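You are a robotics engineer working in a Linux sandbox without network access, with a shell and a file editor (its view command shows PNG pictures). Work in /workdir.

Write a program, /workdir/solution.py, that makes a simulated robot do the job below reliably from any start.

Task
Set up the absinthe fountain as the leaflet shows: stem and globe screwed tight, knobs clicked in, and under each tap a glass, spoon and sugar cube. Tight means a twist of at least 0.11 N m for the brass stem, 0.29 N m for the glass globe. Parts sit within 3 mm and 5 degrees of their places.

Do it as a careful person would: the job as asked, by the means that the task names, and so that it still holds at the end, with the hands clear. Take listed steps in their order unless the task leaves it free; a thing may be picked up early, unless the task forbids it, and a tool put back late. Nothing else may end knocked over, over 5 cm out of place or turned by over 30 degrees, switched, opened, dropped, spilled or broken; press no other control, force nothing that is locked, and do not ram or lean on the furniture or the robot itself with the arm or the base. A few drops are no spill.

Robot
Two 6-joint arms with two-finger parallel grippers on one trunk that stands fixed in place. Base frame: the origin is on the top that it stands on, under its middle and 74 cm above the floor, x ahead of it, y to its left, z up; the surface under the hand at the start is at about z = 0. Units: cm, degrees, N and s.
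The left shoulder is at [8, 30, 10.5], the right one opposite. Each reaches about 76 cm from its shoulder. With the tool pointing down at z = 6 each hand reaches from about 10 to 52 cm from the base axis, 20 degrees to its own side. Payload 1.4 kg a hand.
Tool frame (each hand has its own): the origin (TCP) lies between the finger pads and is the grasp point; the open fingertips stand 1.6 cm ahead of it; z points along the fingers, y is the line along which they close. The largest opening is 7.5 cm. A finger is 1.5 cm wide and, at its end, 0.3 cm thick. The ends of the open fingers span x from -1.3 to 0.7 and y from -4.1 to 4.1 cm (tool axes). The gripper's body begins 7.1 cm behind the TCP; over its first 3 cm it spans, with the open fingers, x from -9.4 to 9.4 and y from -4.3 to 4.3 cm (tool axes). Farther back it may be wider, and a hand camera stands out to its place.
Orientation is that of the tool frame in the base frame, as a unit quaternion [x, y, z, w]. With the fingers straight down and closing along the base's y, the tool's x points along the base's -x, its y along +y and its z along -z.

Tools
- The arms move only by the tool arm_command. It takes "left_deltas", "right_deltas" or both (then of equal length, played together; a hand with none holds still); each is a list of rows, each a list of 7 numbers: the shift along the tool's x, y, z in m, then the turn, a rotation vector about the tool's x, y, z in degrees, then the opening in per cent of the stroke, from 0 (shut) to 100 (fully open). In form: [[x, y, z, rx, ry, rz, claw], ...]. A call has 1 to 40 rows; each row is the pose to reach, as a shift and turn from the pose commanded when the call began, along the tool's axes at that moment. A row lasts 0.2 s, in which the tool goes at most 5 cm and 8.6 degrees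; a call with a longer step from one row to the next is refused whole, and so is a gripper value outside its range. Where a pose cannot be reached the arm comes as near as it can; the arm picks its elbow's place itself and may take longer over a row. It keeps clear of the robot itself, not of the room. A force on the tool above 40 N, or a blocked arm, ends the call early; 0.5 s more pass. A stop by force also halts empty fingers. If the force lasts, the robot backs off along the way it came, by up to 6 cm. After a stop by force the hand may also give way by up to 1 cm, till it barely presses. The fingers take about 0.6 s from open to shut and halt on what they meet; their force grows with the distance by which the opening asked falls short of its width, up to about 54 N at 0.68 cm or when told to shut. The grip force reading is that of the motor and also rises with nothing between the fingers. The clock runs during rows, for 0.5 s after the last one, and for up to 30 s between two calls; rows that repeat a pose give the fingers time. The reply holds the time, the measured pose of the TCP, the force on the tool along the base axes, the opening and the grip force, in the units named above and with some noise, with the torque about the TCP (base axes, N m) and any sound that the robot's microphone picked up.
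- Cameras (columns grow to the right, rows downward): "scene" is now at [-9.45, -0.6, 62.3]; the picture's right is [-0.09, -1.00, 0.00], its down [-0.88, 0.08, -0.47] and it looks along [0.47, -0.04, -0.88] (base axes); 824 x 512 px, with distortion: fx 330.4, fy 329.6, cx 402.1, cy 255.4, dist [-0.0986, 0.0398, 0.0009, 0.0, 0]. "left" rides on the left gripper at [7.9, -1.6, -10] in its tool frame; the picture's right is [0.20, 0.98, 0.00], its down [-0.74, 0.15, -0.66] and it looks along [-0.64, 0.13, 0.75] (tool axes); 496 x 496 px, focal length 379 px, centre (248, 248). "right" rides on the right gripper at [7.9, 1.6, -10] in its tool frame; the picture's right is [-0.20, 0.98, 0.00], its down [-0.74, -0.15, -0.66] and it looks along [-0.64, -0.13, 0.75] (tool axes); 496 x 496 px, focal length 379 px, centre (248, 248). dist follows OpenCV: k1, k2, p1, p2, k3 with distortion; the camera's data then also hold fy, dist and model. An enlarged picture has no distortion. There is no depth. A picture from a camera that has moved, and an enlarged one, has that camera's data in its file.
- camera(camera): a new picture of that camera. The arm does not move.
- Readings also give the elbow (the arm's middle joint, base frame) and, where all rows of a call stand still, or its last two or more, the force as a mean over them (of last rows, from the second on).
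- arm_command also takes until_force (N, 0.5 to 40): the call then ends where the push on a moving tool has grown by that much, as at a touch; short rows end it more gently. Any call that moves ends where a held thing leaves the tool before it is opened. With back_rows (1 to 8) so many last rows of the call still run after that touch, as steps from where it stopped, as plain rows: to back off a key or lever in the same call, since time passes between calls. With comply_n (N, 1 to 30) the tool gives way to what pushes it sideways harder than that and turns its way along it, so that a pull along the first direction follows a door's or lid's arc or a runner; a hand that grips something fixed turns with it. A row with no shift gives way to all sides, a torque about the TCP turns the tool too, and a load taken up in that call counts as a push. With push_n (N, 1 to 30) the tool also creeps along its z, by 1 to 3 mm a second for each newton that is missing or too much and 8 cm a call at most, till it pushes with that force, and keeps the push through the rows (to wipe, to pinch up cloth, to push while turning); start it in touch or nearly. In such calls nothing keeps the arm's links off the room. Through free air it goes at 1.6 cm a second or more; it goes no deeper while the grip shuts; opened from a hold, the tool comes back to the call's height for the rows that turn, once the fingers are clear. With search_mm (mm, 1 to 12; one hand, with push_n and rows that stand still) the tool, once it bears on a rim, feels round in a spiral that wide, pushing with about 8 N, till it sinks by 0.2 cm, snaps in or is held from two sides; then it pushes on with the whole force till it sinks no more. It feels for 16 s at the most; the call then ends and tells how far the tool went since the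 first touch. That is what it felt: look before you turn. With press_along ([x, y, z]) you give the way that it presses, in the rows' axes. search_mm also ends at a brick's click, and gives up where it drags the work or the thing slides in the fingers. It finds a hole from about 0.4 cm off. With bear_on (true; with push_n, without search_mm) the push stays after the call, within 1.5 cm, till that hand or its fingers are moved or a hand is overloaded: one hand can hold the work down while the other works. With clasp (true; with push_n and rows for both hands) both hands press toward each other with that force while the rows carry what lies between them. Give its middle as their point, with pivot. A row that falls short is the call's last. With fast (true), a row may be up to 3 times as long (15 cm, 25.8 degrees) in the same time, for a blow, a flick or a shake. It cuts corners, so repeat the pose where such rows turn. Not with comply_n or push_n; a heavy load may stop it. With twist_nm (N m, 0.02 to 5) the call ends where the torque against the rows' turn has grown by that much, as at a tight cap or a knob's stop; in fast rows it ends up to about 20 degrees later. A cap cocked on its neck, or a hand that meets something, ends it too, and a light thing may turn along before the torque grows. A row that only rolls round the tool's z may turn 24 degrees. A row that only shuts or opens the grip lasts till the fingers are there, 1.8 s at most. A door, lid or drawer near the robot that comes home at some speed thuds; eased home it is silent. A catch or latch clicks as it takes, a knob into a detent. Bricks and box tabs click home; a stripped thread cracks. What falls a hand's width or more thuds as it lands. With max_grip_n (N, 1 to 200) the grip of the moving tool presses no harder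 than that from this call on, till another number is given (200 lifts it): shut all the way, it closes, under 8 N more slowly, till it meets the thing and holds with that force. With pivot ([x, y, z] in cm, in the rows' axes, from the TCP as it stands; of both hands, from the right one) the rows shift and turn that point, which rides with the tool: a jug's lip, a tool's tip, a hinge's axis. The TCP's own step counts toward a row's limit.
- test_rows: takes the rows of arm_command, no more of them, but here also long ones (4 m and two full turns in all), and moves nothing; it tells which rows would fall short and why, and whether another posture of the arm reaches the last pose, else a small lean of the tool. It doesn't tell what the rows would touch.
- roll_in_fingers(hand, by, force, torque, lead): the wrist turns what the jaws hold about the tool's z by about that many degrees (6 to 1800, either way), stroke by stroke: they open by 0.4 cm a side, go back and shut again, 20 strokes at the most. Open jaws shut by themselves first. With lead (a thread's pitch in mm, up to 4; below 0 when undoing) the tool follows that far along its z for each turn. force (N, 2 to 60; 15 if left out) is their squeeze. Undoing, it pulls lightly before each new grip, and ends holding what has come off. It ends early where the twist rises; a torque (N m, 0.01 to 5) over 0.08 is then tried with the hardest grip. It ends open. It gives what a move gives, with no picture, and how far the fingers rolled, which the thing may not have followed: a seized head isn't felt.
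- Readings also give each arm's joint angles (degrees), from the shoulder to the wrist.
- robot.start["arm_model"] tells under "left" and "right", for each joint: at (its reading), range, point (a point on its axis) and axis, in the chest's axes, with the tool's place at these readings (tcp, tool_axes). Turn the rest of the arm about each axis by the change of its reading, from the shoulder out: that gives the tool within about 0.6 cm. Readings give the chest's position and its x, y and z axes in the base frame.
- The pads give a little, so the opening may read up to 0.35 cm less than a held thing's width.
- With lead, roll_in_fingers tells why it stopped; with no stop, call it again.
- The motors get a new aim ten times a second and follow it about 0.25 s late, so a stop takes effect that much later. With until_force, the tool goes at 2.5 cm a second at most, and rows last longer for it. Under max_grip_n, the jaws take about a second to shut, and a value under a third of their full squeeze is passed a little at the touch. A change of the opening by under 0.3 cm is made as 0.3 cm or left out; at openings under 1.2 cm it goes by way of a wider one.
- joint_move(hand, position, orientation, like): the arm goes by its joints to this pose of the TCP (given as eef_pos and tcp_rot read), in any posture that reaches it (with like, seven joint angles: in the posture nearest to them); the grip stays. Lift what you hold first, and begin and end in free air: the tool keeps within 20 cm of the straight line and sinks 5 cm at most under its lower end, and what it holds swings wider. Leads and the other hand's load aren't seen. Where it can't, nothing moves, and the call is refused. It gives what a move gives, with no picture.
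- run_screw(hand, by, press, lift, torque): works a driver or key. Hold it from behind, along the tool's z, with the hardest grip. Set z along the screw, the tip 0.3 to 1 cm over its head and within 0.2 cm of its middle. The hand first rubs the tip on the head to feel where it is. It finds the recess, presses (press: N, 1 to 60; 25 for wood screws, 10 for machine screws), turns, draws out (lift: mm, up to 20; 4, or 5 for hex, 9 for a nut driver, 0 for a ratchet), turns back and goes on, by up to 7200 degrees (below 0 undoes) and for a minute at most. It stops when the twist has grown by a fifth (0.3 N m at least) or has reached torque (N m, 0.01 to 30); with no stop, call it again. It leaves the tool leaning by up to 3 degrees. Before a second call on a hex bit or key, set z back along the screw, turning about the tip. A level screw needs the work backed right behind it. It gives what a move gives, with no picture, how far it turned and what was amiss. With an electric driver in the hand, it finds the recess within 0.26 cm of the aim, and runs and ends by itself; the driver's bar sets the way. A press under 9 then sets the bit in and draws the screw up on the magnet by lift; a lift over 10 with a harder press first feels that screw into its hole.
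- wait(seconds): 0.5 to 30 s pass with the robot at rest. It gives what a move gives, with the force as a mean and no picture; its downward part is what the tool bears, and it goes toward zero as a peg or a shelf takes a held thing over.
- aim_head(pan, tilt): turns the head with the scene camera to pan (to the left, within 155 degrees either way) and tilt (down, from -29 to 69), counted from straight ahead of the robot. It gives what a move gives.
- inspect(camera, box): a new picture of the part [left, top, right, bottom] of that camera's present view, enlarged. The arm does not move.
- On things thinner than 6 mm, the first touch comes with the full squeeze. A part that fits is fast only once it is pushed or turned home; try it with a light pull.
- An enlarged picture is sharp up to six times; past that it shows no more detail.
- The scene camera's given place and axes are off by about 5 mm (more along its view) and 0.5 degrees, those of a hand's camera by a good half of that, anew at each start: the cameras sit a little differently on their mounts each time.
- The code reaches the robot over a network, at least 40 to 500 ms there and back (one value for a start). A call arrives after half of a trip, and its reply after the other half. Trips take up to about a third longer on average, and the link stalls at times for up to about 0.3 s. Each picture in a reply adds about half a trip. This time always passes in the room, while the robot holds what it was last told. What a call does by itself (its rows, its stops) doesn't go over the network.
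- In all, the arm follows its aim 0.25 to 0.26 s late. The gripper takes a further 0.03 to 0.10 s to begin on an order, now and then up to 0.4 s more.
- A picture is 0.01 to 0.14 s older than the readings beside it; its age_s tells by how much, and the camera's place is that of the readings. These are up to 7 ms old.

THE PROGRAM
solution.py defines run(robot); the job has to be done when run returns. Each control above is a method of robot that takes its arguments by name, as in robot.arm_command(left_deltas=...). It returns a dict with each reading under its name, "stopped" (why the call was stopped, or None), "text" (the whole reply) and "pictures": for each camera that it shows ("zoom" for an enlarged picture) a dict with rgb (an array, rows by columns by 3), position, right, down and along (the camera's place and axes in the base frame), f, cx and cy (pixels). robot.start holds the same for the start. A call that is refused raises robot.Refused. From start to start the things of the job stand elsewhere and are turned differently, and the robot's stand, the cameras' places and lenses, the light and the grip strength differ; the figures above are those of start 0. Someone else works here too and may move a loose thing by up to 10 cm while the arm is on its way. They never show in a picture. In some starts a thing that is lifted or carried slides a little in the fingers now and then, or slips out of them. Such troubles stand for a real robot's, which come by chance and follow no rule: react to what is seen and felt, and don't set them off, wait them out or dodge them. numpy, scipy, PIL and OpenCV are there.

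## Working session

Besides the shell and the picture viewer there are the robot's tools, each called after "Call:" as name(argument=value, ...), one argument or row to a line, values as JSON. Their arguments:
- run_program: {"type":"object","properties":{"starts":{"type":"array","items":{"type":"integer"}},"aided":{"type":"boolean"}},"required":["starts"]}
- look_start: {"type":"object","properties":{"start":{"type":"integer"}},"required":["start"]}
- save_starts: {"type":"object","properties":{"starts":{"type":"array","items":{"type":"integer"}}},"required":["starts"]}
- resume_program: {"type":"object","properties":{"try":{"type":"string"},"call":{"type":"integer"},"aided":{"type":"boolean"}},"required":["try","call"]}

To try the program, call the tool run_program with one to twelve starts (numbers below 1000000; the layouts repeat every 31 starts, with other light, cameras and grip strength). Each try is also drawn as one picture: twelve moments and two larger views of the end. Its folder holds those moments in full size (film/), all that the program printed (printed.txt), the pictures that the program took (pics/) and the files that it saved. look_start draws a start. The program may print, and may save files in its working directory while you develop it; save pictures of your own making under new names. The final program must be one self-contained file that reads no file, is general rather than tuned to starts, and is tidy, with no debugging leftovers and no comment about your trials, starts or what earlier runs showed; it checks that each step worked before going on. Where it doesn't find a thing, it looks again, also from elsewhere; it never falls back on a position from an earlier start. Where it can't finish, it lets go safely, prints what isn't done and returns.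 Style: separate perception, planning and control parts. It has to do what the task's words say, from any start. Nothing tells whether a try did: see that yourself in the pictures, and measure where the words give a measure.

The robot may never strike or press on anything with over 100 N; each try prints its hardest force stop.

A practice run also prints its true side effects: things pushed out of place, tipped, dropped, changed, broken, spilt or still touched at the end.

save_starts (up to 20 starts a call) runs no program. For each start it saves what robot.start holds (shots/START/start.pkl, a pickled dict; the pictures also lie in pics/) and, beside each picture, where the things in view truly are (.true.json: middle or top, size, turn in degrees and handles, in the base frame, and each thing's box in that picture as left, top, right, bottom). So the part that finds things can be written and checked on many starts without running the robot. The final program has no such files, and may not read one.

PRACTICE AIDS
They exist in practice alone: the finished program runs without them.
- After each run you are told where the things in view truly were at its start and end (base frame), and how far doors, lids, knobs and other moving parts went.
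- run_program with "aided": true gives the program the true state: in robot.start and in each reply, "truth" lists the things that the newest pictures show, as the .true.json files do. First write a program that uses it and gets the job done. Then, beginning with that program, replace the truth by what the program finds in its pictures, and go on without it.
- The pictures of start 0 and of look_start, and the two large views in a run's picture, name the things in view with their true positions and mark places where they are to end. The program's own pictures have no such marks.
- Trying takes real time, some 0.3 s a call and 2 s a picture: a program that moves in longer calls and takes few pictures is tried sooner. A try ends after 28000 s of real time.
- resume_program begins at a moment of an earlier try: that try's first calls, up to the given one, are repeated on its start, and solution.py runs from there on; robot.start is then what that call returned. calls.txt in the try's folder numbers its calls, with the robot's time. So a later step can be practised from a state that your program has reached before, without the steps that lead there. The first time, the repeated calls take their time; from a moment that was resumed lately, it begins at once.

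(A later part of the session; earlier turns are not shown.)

```bash
cd /workdir; ls; ls src exp; wc -l src/*; diff -r data/src_067 src | head -400
```

```text
build.py
chk.py
data
dev.py
exp
hist.sh
lg.sh
mont.py
pics
pn.py
py
resume.txt
resume_n.txt
runs
shots
show_truth.py
solution.py
src
start0
t.png
exp:
ac.py
aj.py
bm.py
body.py
c1.py
c2.py
c3.py
c4.py
c5.py
c6.py
cb.py
cb2.py
cb3.py
d1.py
d2.py
drop.py
e1.py
e10.py
e11.py
e12.py
e13.py
e14.py
e15.py
e15a.py
e15b.py
e15c.py
e16.py
e17.py
e18.py
e19.py
e2.py
e3.py
e4.py
e5.py
e6.py
e7.py
e8.py
e9.py
ed.py
f1.py
f2.py
f3.py
f4.py
f5.py
f6.py
fe.py
feas1.py
feas2.py
feas3.py
feas4.py
feas5.py
g1.py
g2.py
g3.py
gd.py
gd2.py
gd3.py
gd4.py
gd5.py
gd6.py
gl.py
gw1.py
gw2.py
gw3.py
gw4.py
h1.py
harness.py
hj.py
k25.py
k26.py
kn.py
lg2.py
m1.py
m2.py
m3.py
mem.py
mem2.py
mv.py
ov.py
plate.py
rc1.py
rev.py
rv.py
rv2.py
s1.py
s2.py
s3.py
s4.py
s5.py
s6.py
s7.py
s8.py
s9.py
sag.py
shapefit.py
smp.py
stop.py
sv.py
sw.py
sweep.py
t1.py
t2.py
t3.py
t4.py
t5.py
t6.py
v2.py
v3.py
v4.py
v5.py
w1.py
w2.py
why.py
world.py
xa.py

src:
00_head.py
10_geometry.py
20_shapes.py
30_vision.py
35_search.py
40_arm.py
45_room.py
47_grasps.py
48_places.py
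50_rig.py
52_scout.py
55_hands.py
60_job.py
kin0.py
    18 src/00_head.py
    99 src/10_geometry.py
   411 src/20_shapes.py
   409 src/30_vision.py
   175 src/35_search.py
   170 src/40_arm.py
   160 src/45_room.py
   321 src/47_grasps.py
   173 src/48_places.py
   214 src/50_rig.py
   185 src/52_scout.py
   434 src/55_hands.py
   363 src/60_job.py
    87 src/kin0.py
  3219 total
diff -r data/src_067/30_vision.py src/30_vision.py
6a7,9
> BLURS = (12, 6, 3, 1.5)   # in pixels: outlines are searched for from coarse to fine
> 
> 
96d98
<         self._blurred, self._slopes = {}, {}
97a100
>     @functools.lru_cache(6)
99,101c102
<         if sigma not in self._blurred:
<             self._blurred[sigma] = cv2.GaussianBlur(self.rgb.astype(np.float32), (0, 0), sigma)
<         return self._blurred[sigma]
---
>         return cv2.GaussianBlur(self.rgb.astype(np.float32), (0, 0), sigma)
137,147c138,151
<     def slopes(self, tint, sigma):
<         """Gradient of a tint across the picture, squashed to lengths under one."""
<         if (tint, sigma) not in self._slopes:
<             weights = TINT_TABLE[tint] if TINT_TABLE[tint].any() else np.full(3, 0.33)
<             level = np.log(self.blurred(1.0) + 20) @ weights.astype(np.float32)
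<             slope = np.dstack([cv2.Sobel(level, cv2.CV_32F, *d, scale=1 / 8) for d in ((1, 0), (0, 1))])
<             length = np.sqrt((slope * slope).sum(2, keepdims=True))
<             slope *= length / (length * length + 0.022 ** 2)
<             slope = cv2.GaussianBlur(slope, (0, 0), sigma) * (0.6 + 0.45 * sigma)
<             self._slopes[tint, sigma] = slope / np.maximum(1, norm(slope))[..., None]
<         return self._slopes[tint, sigma]
---
>     @functools.lru_cache(8)
>     def slopes(self, tint):
>         """Gradient of a tint across the picture, squashed to lengths under one: for each blur, shrunk to suit it."""
>         weights = TINT_TABLE[tint] if TINT_TABLE[tint].any() else np.full(3, 0.33)
>         level = np.log(self.blurred(1.0) + 20) @ weights.astype(np.float32)
>         slope = np.dstack([cv2.Sobel(level, cv2.CV_32F, *d, scale=1 / 8) for d in ((1, 0), (0, 1))])
>         length = norm(slope)[..., None]
>         slope *= length / (length * length + 0.022 ** 2)
>         result = {}
>         for sigma in BLURS:
>             shrunk = cv2.resize(slope, None, None, BLURS[-1] / sigma, BLURS[-1] / sigma, cv2.INTER_AREA)
>             shrunk = cv2.GaussianBlur(shrunk, (0, 0), 1.45) * (0.6 + 0.45 * sigma)
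>             result[sigma] = shrunk / np.maximum(1, norm(shrunk))[..., None]
>         return result
154c158
<             slope = self.sample(self.slopes(tint, sigma), pixels[:, chosen])
---
>             slope = self.sample(self.slopes(tint)[sigma], pixels[:, chosen] * (BLURS[-1] / sigma))
311c315
<         sigmas = [s for s in (12, 6, 3, 1.5) if s < max(sizes[0] / 2, 2)]
---
>         sigmas = [s for s in BLURS if s < max(sizes[0] / 2, 2)]
diff -r data/src_067/35_search.py src/35_search.py
37c37
<     return np.array([maps[name] for name in TINTS])
---
>     return np.array([maps[name] for name in TINTS], np.float16)
43c43
<     return maps[tints, kept_rows, kept_columns] * (kept_rows == rows) * (kept_columns == columns)
---
>     return maps[tints, kept_rows, kept_columns] * ((kept_rows == rows) & (kept_columns == columns)).astype(np.float32)
94c94
<     nearby = cv2.GaussianBlur(maps[main_tint], (0, 0), blur)[None]
---
>     nearby = cv2.GaussianBlur(maps[main_tint].astype(np.float32), (0, 0), blur)[None]
diff -r data/src_067/45_room.py src/45_room.py
84c84
<                                (norm(from_shoulder) - radii).min(1) - LINKS[0][3]], 0)
---
>                                (norm(from_shoulder) - radii).min(1) - LINKS[0][3] - 0.9], 0)
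diff -r data/src_067/47_grasps.py src/47_grasps.py
61c61,62
<              Grip("knob", 1.9, 20, on_axis((2.7, 1.28)), (75, 100, 128), 90, rot_x([-30, 30, 150, 210]), 1.0, 3, False),
---
>              Grip("knob", 1.9, 20, on_axis((2.7, 1.28), (2.7, 1.48)), (75, 100, 128), 90, rot_x([-30, 30, 150, 210]),
>                   1.0, 3, False),
69a71
> DRAG = Grip("stem", 2.2, 50, on_axis((3.2, 0.55)), (48, 54, 60, 66), 60)
diff -r data/src_067/48_places.py src/48_places.py
40a41,49
>     def leans(self):
>         """The lid may come in aslant: a hand hardly points down so high up."""
>         return np.array([0, 6, 12] if self.kind == "lid" else [0])[:, None]
> 
>     def raised(self, pose):
>         """The poses in which the part may be let go over a pose."""
>         heights = self.proud + SHAPES[self.kind].bounds[1, 0] * np.sin(np.radians(self.leans()))
>         return pose @ shift(0, 0, heights) @ TURNS[self.kind] @ rot_y(-self.leans())
> 
42c51
<         """The part goes halfway with the drift. The lid may come in aslant: a hand hardly points down so high up."""
---
>         """The part goes halfway with the drift."""
44,48c53,54
<         pose = shift(*self.drift(base) / 2) @ pose
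<         leans = np.array([0, 6, 12] if self.kind == "lid" else [0])[:, None]
<         raised = pose @ shift(0, 0, self.proud + SHAPES[self.kind].bounds[1, 0] * np.sin(np.radians(leans)))
<         turns = TURNS[self.kind]
<         return Goal(raised @ turns @ rot_y(-leans), carrier, self.lift, np.repeat(0.4 * leans, len(turns)))
---
>         return Goal(self.raised(shift(*self.drift(base) / 2) @ pose), carrier, self.lift,
>                     np.repeat(0.4 * self.leans(), len(TURNS[self.kind])))
66,67c72
<         borne = sum(place.done for place in places if place.under is self)
<         limit = (4.5, 4.5, 1.2, 2.0)[borne] if self.kind == "crossarm" else 3.5
---
>         limit = (4.5, 4.5, 0.9, 1.5, 2.0)[sum(place.done for place in later)] if self.kind == "crossarm" else 3.5
116a122,153
> 
> 
> def workable(planner, pose, places):
>     """Whether hands could bring parts to the free places with the base at this pose and nothing else about."""
>     base = Thing("base", Frame(pose))
>     planner = planner.imagine(planner.things, [base])
>     for place in places:
>         grip, goal = GRIPS[place.kind][0], Goal(pose @ place.raised(place.pose), None, place.lift)
>         costs = (planner.goal_costs(planner.space(arm), grip, goal, grip.poses[:, 0]) for arm in planner.arms)
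>         if not (place.thing or place.kind == "spoon" or any(np.isfinite(each).any() for each in costs)):
>             return False
>         planner = planner.imagine(added=[Thing(place.kind, Frame(pose @ place.pose))])
>     return True
> 
> 
> def way_into_reach(planner, base, stem, places):
>     """The shortest drag of the base that makes its places workable: a hold on the stem and a shift, or None."""
>     others = [thing for thing in planner.things if not thing.frame.rides_on(base.frame)]
>     others += [POLE] + [arm.guard for arm in planner.arms]
>     grasps = DRAG.poses.reshape(-1, 4, 4)
>     for distance, way in itertools.product((3, 4.5, 7, 10), rot_z(range(0, 360, 30))[:, :3, 0]):
>         steps = shift(*np.outer(way, np.linspace(0, distance, 5)[1:]))
>         swept = apply(steps @ base.pose, base.shape.skin)
>         if (distances(others, swept, np.zeros(swept.shape[1]), -FAR).min() > 1
>                 and workable(planner.imagine(caution=1), steps[-1] @ base.pose, places)):
>             costs = np.array([pose_costs(planner.space(arm, stem), DRAG, stem.pose @ grasps, 0.4)
>                               + pose_costs(planner.space(arm, base), DRAG, steps[-1] @ stem.pose @ grasps, 0.4)
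>                               for arm in planner.arms])
>             arm, grasp = np.unravel_index(costs.argmin(), costs.shape)
>             if np.isfinite(costs.min()):
>                 return Hold(planner.arms[arm], DRAG, grasps[grasp]), steps[-1]
>     return None
diff -r data/src_067/55_hands.py src/55_hands.py
359a360,375
>     def drag(self, stem, hold, move):
>         """Drags the base over the table by its stem, held low so that it does not tip."""
>         rig, arm = self.rig, hold.arm
>         self.bring_out(arm)
>         self.reach(stem, hold, [self.base])
>         self.shut_on(stem, hold)
>         start = arm.present()
>         target = move @ start
>         for _ in range(12):
>             if norm((target - arm.present())[:2, 3]) > 0.4:
>                 lag = arm.solve(target) - arm.q
>                 rig.ease(arm, rig.aim(arm) + lag * min(0.7, 2 / gap(arm.present(), target)[0]), 0.5)
>         rig.relax(arm)
>         stand(self.base, shift(*(arm.present() - start)[:2, 3], 0) @ self.base.pose, 0.01, 0.03)
>         self.let_go(arm)
> 
diff -r data/src_067/60_job.py src/60_job.py
144a145,146
>             if not held and self.move_base():
>                 return
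169a172,183
> 
>     def move_base(self):
>         """Whether the base had been put where the arms cannot finish, and was dragged from there by the stem."""
>         planner, stem = self.planner, self.places[0]
>         if not stem.done or workable(planner.imagine(caution=-0.5), self.base.pose, self.places):
>             return False
>         way = way_into_reach(planner, self.base, stem.thing, self.places)
>         if way:
>             stem.done = False
>             self.hands.drag(stem.thing, *way)
>             self.forget(self.base)
>         return bool(way)
```

```bash
cd /workdir; cat src/45_room.py src/48_places.py; cat exp/s8.py exp/s9.py
```

```text
# ------------------------------------------------------------------------------------------------
# Planning: clearance and paths
# ------------------------------------------------------------------------------------------------

TRAVEL_GAP = 1.5     # kept from everything on the way
FAR = 4.0            # clearances are not told apart beyond this
EFFORT = np.array([0.5, 0.5, 0.4, 0.25, 0.2, 0.12])   # cm that a degree of each joint may move the hand
POLE = Thing("pole", Frame(), Shape().solid(rod((0, 0, 0), (0, 0, 3), 6))
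             .solid(np.vstack([rod((0, 0, 0), (0, 0, 30), 3.5), rod((-9, 0, 55), (-9, 0, 70), 9)])))


def fence(x, y):
    return Thing("fence", Frame(), Shape().solid(box_corners(x, y, (-10, 200))))


def flank(y):
    """Room for whatever may stand on the table between these limits: low things in front, a leaflet behind."""
    profile = (14, -10), (14, 10.5), (23, 14), (66, 28), (200, 28), (200, -10)
    return Thing("fence", Frame(), Shape().solid([(x, side, z) for x, z in profile for side in y]))


REACH = np.array([(-3, -105), (71, 105)])        # two corners of the area in which the arms work
UNSEEN = flank((-200, 200))                      # where things may stand that are not found yet
TALL = ("glass", "globe")                        # parts that an arm could knock over
STANDING = Thing("fence", Frame(), Shape().solid(box_corners((14, 200), (-200, 200), (-10, 11.5))))   # room for them


def link_balls():
    rows = []
    for link, a, b, radius in LINKS:
        count = int(norm(np.subtract(b, a)) / radius) + 2
        rows.append((link, np.linspace(a, b, count), np.full(count, radius)))
    return rows


LINK_BALLS = link_balls()


def distances(things, points, radii, floor=0):
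    """The least distance from each row of balls to the things and the table."""
    least = np.minimum((points[..., 2] - radii).min(-1) - floor, FAR)
    low, high = (points - radii[:, None]).min(1) - FAR, (points + radii[:, None]).max(1) + FAR
    for thing in things:
        corners = thing.corners()
        rows = np.flatnonzero(((low < corners.max(0)) & (high > corners.min(0))).all(1))
        if len(rows):
            local = apply(inverse(thing.pose), points[rows])
            outside = np.maximum(np.maximum(thing.shape.bounds[0] - local, local - thing.shape.bounds[1]), 0)
            boxed = norm(outside) - radii
            row, ball = np.nonzero(boxed < least[rows, None].clip(0.01))
            found = thing.shape.distance(local[row, ball]) - radii[ball]
            np.minimum.at(least, rows[row], np.where(outside[row, ball].any(1),
                                                     np.maximum(found, boxed[row, ball]), found))
    return least


class Space:
    """The free space of one arm among things that stand still."""

    def __init__(self, arm, things):
        self.arm, self.things = arm, list(things) + [POLE]
        self.least_room = min(arm.room(arm.q) - 0.5, 0)

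    def clearance(self, q, width, load=None):
        """For each posture, the least distance of the arm, at one or more openings, and of a load from anything."""
        q = np.atleast_2d(q)
        result = np.full(len(q), -9.0)
        good = self.arm.room(q) > self.least_room
        if not good.any():
            return result
        frames = self.arm.links(q[good])
        balls = [finger_balls(each) for each in np.unique(np.round(width, 1))] + [hand_balls(self.arm.side)]
        balls = np.vstack(balls + ([] if load is None else [np.column_stack([load, np.zeros(len(load))])]))
        hand, radii = apply(frames[-1], balls[:, :3]), balls[:, 3]
        links = [apply(frames[link], centres) for link, centres, _ in LINK_BALLS]
        limbs = np.concatenate([links[0][:, 2:]] + links[1:], 1)
        limb_radii = np.concatenate([r for _, _, r in LINK_BALLS])[2:]
        from_shoulder = apply(inverse(frames[1]), hand)
        from_shoulder[..., 2] -= from_shoulder[..., 2].clip(0, UPPER_ARM[2])
        result[good] = np.min([distances(self.things + [self.arm.pedestal, self.arm.guard], hand, radii),
                               distances(self.things, limbs, limb_radii) - 0.5,
                               (norm(from_shoulder) - radii).min(1) - LINKS[0][3] - 0.9], 0)
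        for snag in self.arm.snags:
            result = np.minimum(result, norm((q - snag) * EFFORT) / 2 - 0.3)
        return result

    def shades(self, q, point, eye):
        """In which postures the arm hides a point from an eye."""
        frames, hand = self.arm.links(q), hand_balls(self.arm.side)
        centres = [apply(frames[-1], hand[:, :3])] + [apply(frames[link], c) for link, c, _ in LINK_BALLS]
        radii = np.concatenate([hand[:, 3]] + [r for _, _, r in LINK_BALLS])
        return (norm(np.cross(np.concatenate(centres, 1) - point, unit(eye - point))) < radii + 0.5).any(1)

    def blinds(self, tools):
        """At which poses of the tool something stands between the hand's camera and its fingertips."""
        sight = np.linspace(self.arm.mount[:3, 3], 0, 12)[1:-2]
        return distances(self.things, apply(tools, sight), np.zeros(len(sight))) < 0.6

    def levelled(self, q, upright):
        """Postures near q in which a way given in the tool frame points straight up."""
        if upright is None:
            return q
        T = self.arm.tool(q)
        way = T[:, :3, :3] @ upright
        turn = unit(np.cross(way, UP)) * np.arccos(way[:, 2:].clip(-1, 1))
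        T[:, :3, :3] = Rotation.from_rotvec(turn).as_matrix() @ T[:, :3, :3]
        return self.arm.solve(T)

    def leg(self, a, b, upright):
        """Postures from a to b, close enough together for a check."""
        share = np.linspace(0, 1, int(np.abs(b - a) @ EFFORT) + 3)[:, None]
        q = a + share * (b - a)
        level = self.levelled(q, upright)
        return level + (1 - share) * (a - level[0]) + share * (b - level[-1])

    def path(self, start, goal, width, load=None, upright=None):
        """Legs of postures that lead from start to goal, or None. Two trees grow till they meet."""
        random, ends = np.random.default_rng(0), np.array([start, goal])
        end_gaps, end_points = self.clearance(ends, width, load).clip(-1), self.arm.tool(ends)[:, :3, 3]

        def stretch(a, b):
            """The free beginning of the leg from a to b, and whether that is all of it."""
            q = self.leg(a, b, upright)
            away = norm(self.arm.tool(q)[:, None, :3, 3] - end_points)
            needed = np.minimum((end_gaps - 0.15 + 0.25 * away).min(1), TRAVEL_GAP)
            free = (self.clearance(q[1:], width, load) >= needed[1:]) & (np.abs(np.diff(q, axis=0)).max(1) < 20)
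            return (q, True) if free.all() else (q[:free.argmin() + 1], False)

        def nearest(tree, q):
            return tree[norm((np.array([branch[-1] for branch in tree]) - q) * EFFORT).argmin()]

        if stretch(start, goal)[1]:
            return [self.leg(start, goal, upright)]
        trees, routes = ([[start]], [[goal]]), []
        for turn in range(900):
            if len(routes) >= (4 if turn < 150 else 1):
                break
            tree, other = trees[turn % 2], trees[1 - turn % 2]
            targets = start + (random.random((12, 1)) * 1.6 - 0.3).clip(0, 1) * (goal - start)
            targets += random.normal(size=(12, 6)) * random.random((12, 1)) * [35, 25, 25, 35, 30, 30]
            targets[:, 1] -= 25 * random.random(12)
            targets = self.levelled(targets.clip(LOWER + 4, UPPER - 4), upright)
            target = targets[(self.clearance(targets, width, load) > TRAVEL_GAP + 1).argmax()]
            branch = nearest(tree, target)
            q, whole = stretch(branch[-1], target)
            if not whole and (len(q) < 5 or not stretch(branch[-1], target := q[len(q) * 2 // 3])[1]):
                continue
            tree.append(branch + [target])
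            for facing in (other[0], nearest(other, target)):
                if stretch(target, facing[-1])[1]:
                    routes.append((tree[-1] + facing[::-1])[::-1 if turn % 2 else 1])
                    break
        for route in routes:
            for i in range(len(route)):
                j = next((j for j in range(len(route) - 1, i + 1, -1) if stretch(route[i], route[j])[1]), i + 1)
                del route[i + 1:j]
        best = min(routes, key=lambda r: (norm(np.diff(r, axis=0) * EFFORT) + 6).sum(), default=None)
        return best and [self.leg(a, b, upright) for a, b in zip(best, best[1:])]


# ------------------------------------------------------------------------------------------------
# Planning: the leaflet's places, and which part goes to which
# ------------------------------------------------------------------------------------------------

RIM = SLAB_TOP + GLASS_HEIGHT
HUB_SEAT = BOSS_TOP + STEM_COLLAR
GLOBE_SEAT = HUB_SEAT + HUB_HEIGHT

SCREWED = {"stem": 0.3, "globe": 0.5}   # twists to be read at the wrist in N m, with room for its friction

# How a part in its place may be off: along and about its own axes.
ON_PIN, ON_LEVEL = (0.02, 0.02, 0.25, 0.15, 0.15, 0.01), (0.25, 0.25, 0.02, 0.2, 0.2, 4)
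FREEDOM = {"stem": ON_PIN, "glass": ON_LEVEL, "spoon": ON_LEVEL, "cube": ON_LEVEL, "knob": ON_PIN, "globe": ON_PIN,
           "crossarm": (0.02, 0.02, 0.2, 0.3, 0.3, 3), "lid": (0.15, 0.15, 0.15, 3, 3, 0.01)}


class Place:
    """A part's pose in the base's frame, the place that it rests on, and the thing that is in it.

    The part is lowered from `lift` above its goal, which lies `proud` above the pose.
    """

    def __init__(self, kind, x, z, lift, under=None, proud=0.0):
        self.kind, self.pose, self.lift, self.under, self.proud = kind, shift(x, 0, z), lift, under, proud
        self.thing, self.done = None, False

    def carrier(self, base):
        """The thing that the part is measured from, and its pose in that thing's frame."""
        if self.kind in ("knob", "lid") and self.under.thing:
            return self.under.thing, inverse(self.under.pose) @ self.pose
        return base, self.pose

    def drift(self, base):
        """For a spoon or a cube: how far the part under it stands from its own place, discounted for noise."""
        if self.kind not in ("spoon", "cube") or not self.under.thing:
            return np.zeros(3)
        return (inverse(base.pose) @ self.under.thing.pose - self.under.pose)[:3, 3] * [0.7, 0.7, 0]

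    def leans(self):
        """The lid may come in aslant: a hand hardly points down so high up."""
        return np.array([0, 6, 12] if self.kind == "lid" else [0])[:, None]

    def raised(self, pose):
        """The poses in which the part may be let go over a pose."""
        heights = self.proud + SHAPES[self.kind].bounds[1, 0] * np.sin(np.radians(self.leans()))
        return pose @ shift(0, 0, heights) @ TURNS[self.kind] @ rot_y(-self.leans())

    def goal(self, base):
        """The part goes halfway with the drift."""
        carrier, pose = self.carrier(base)
        return Goal(self.raised(shift(*self.drift(base) / 2) @ pose), carrier, self.lift,
                    np.repeat(0.4 * self.leans(), len(TURNS[self.kind])))

    def seat(self, thing, base, height=0.0):
        """Says that a thing is in this place, or so much above it."""
        carrier, pose = self.carrier(base)
        self.thing, thing.frame.parent = thing, carrier.frame
        thing.frame.reset(shift(0, 0, height) @ pose, FREEDOM[self.kind])

    def error(self, base):
        """How far the part is from its place, with the drift or without, in cm and degrees."""
        carrier, pose = self.carrier(base)
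        return max(misfit(self.kind, self.thing.pose, carrier.pose @ shift(*drift) @ pose)
                   for drift in (np.zeros(3), self.drift(base)))

    def is_right(self, base, places):
        """Stricter while a part is easy to get at. The crossarm is swung straight once its knobs are in."""
        distance, angle = self.error(base)
        later = [place for place in places[places.index(self):] if place.thing and place.kind != self.kind]
        limit = (4.5, 4.5, 0.9, 1.5, 2.0)[sum(place.done for place in later)] if self.kind == "crossarm" else 3.5
        return distance < (0.25 if later or self.kind in SCREWED else 0.2) and angle < limit


def leaflet_places():
    """The places in the order of the leaflet's steps."""
    stem = Place("stem", 0, BOSS_TOP, 2.3, proud=0.35)
    glasses = [Place("glass", x, SLAB_TOP, 2) for x in (-RING_X, RING_X)]
    spoons = [Place("spoon", glass.pose[0, 3], RIM, 1.5, glass) for glass in glasses]
    cubes = [Place("cube", spoon.pose[0, 3], RIM + SPOON_THICKNESS, 1.5, spoon) for spoon in spoons]
    crossarm = Place("crossarm", 0, HUB_SEAT, 5.3, stem)
    knobs = [Place("knob", x, HUB_SEAT + SOCKET_TOP - KNOB_PIN, 2.6, crossarm) for x in (-SOCKET_X, SOCKET_X)]
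    globe = Place("globe", 0, GLOBE_SEAT, 2, crossarm, proud=0.3)
    lid = Place("lid", 0, GLOBE_SEAT + GLOBE_HEIGHT - LID_PLUG, 2, globe)
    return [stem, *glasses, *spoons, *cubes, crossarm, *knobs, globe, lid]


Rehearsal = collections.namedtuple("Rehearsal", "cost thing place stuck after")


def rehearse(planner, base, things, places):
    """Tries in the mind each order in which like things may go to their places, and returns the best.

    It tells which thing goes first and where, which get stuck, and how the table is afterward.
    """
    for by_stops in (False, True):
        options = []
        for ordered, filled in itertools.product(*map(itertools.permutations, (things, places))):
            cost, stuck, ahead = 0, [], planner
            for thing, place in zip(ordered, filled):
                route = ahead.route(thing, place.goal(base), by_stops)
                cost += route.cost if route else 60 + 10 * (thing is ordered[0])
                stuck += [] if route else [(thing, place, ahead)]
                ahead = ahead.imagine([thing], [Thing(thing.kind, Frame(base.pose @ place.pose))])
            options.append(Rehearsal(cost, ordered[0], filled[0], stuck, ahead))
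        best = min(options, key=lambda option: option.cost)
        if not best.stuck:
            break
    return best


def foresee(planner, base, things, places):
    """Rehearses the rest of the job with wide margins: what it costs, and which things get stuck."""
    planner, cost, stuck = planner.imagine(caution=1), 0, []
    for kind, group in itertools.groupby(places, lambda place: place.kind):
        like = [thing for thing in things if thing.kind == kind]
        if like:
            step = rehearse(planner, base, like, list(group))
            planner, cost, stuck = step.after, cost + step.cost, stuck + step.stuck
    return cost, stuck


def workable(planner, pose, places):
    """Whether hands could bring parts to the free places with the base at this pose and nothing else about."""
    base = Thing("base", Frame(pose))
    planner = planner.imagine(planner.things, [base])
    for place in places:
        grip, goal = GRIPS[place.kind][0], Goal(pose @ place.raised(place.pose), None, place.lift)
        costs = (planner.goal_costs(planner.space(arm), grip, goal, grip.poses[:, 0]) for arm in planner.arms)
        if not (place.thing or place.kind == "spoon" or any(np.isfinite(each).any() for each in costs)):
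            return False
        planner = planner.imagine(added=[Thing(place.kind, Frame(pose @ place.pose))])
    return True


def way_into_reach(planner, base, stem, places):
    """The shortest drag of the base that makes its places workable: a hold on the stem and a shift, or None."""
    others = [thing for thing in planner.things if not thing.frame.rides_on(base.frame)]
    others += [POLE] + [arm.guard for arm in planner.arms]
    grasps = DRAG.poses.reshape(-1, 4, 4)
    for distance, way in itertools.product((3, 4.5, 7, 10), rot_z(range(0, 360, 30))[:, :3, 0]):
        steps = shift(*np.outer(way, np.linspace(0, distance, 5)[1:]))
        swept = apply(steps @ base.pose, base.shape.skin)
        if (distances(others, swept, np.zeros(swept.shape[1]), -FAR).min() > 1
                and workable(planner.imagine(caution=1), steps[-1] @ base.pose, places)):
            costs = np.array([pose_costs(planner.space(arm, stem), DRAG, stem.pose @ grasps, 0.4)
                              + pose_costs(planner.space(arm, base), DRAG, steps[-1] @ stem.pose @ grasps, 0.4)
                              for arm in planner.arms])
            arm, grasp = np.unravel_index(costs.argmin(), costs.shape)
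            if np.isfinite(costs.min()):
                return Hold(planner.arms[arm], DRAG, grasps[grasp]), steps[-1]
    return None


def hemmed_in(planner, base, things, places):
    """The things that the half-built fountain will put out of reach, each with better spots for it.

    The spoons' handles may point to either side; while none is laid, the better side is taken.
    """
    spoons = [place for place in places if place.kind == "spoon"]
    options = []
    for _ in range(2 if len(spoons) == 2 else 1):
        for place in spoons if len(spoons) == 2 else ():
            place.pose = place.pose @ rot_z(180)
        options.append((*foresee(planner, base, things, places), [place.pose for place in spoons]))
    _, stuck, poses = min(options, key=lambda option: option[0])
    for place, pose in zip(spoons, poses):
        place.pose = pose
    for thing, place, ahead in stuck:
        spots = ahead.staging(thing, place.goal(base), planner) if thing.kind != "spoon" else []
        if len(spots):
            yield thing, Goal(spots[:, None] @ TURNS[thing.kind])
from dev import *
print(DRAG.poses.shape,DRAG.costs)
seen={}
for run in sorted(glob.glob('runs/0[56]*_start*'),reverse=True):
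    s=int(run.split('start')[1])
    if s%31 in seen and s!=106: continue
    for f in sorted(glob.glob(run+'/ck/*.pkl')):
        try: J=pickle.load(open(f,'rb'))[1]
        except Exception as e: continue
        if J.places[0].done:
            P=J.planner; t0=time.time()
            for a in P.arms: a.mishaps=[]; a.snags=[]
            pl=leaflet_places(); pl[0].thing=J.places[0].thing
            for a,b in zip(pl,J.places): a.pose=b.pose
            c=next((c for c in (1,0.5,0,-0.5,-1) if workable(P.imagine(caution=c),J.base.pose,pl)),None)
            if s!=106: seen[s%31]=1
            print(s%31,s,J.base.position[:2].round(1),round(heading(J.base.pose[:3,0])),'caution',c,'%.1fs'%(time.time()-t0),flush=True)
            if c is None:
                w=way_into_reach(P,J.base,pl[0].thing,pl); print(f,w and (w[0].arm.name,180-lean(w[0].grasp),w[0].arm.solve(pl[0].thing.pose@w[0].grasp),w[1][:3,3]),time.time()-t0)
            break
print(sorted(set(range(31))-set(seen)))
from dev import *
from why import why
J=ck('050_start13','0171'); P=J.planner
for a in P.arms: a.mishaps=[]; a.snags=[]
print([round(heading(p.pose[:3,0])) for p in J.places], [len(f.shape.solids) for f in P.fences])
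for c in (1,0,-1):
  planner=P.imagine(P.things,[Thing('base',Frame(J.base.pose))],c); pose=J.base.pose; out=[]
  for place,o in zip(leaflet_places(),J.places):
    place.pose=o.pose
    grip, goal = GRIPS[place.kind][0], Goal(pose @ place.raised(place.pose), None, place.lift)
    n=[int(np.isfinite(planner.goal_costs(planner.space(arm), grip, goal, grip.poses[:, 0])).sum()) for arm in planner.arms]
    out.append((place.kind,n))
    if not sum(n) and c==-1:
        for arm in P.arms: why(planner.space(arm),grip,goal.poses@grip.poses[:,0][:,None],goal.lift)
    planner = planner.imagine(added=[Thing(place.kind, Frame(pose @ place.pose))])
  print(c,out)
```

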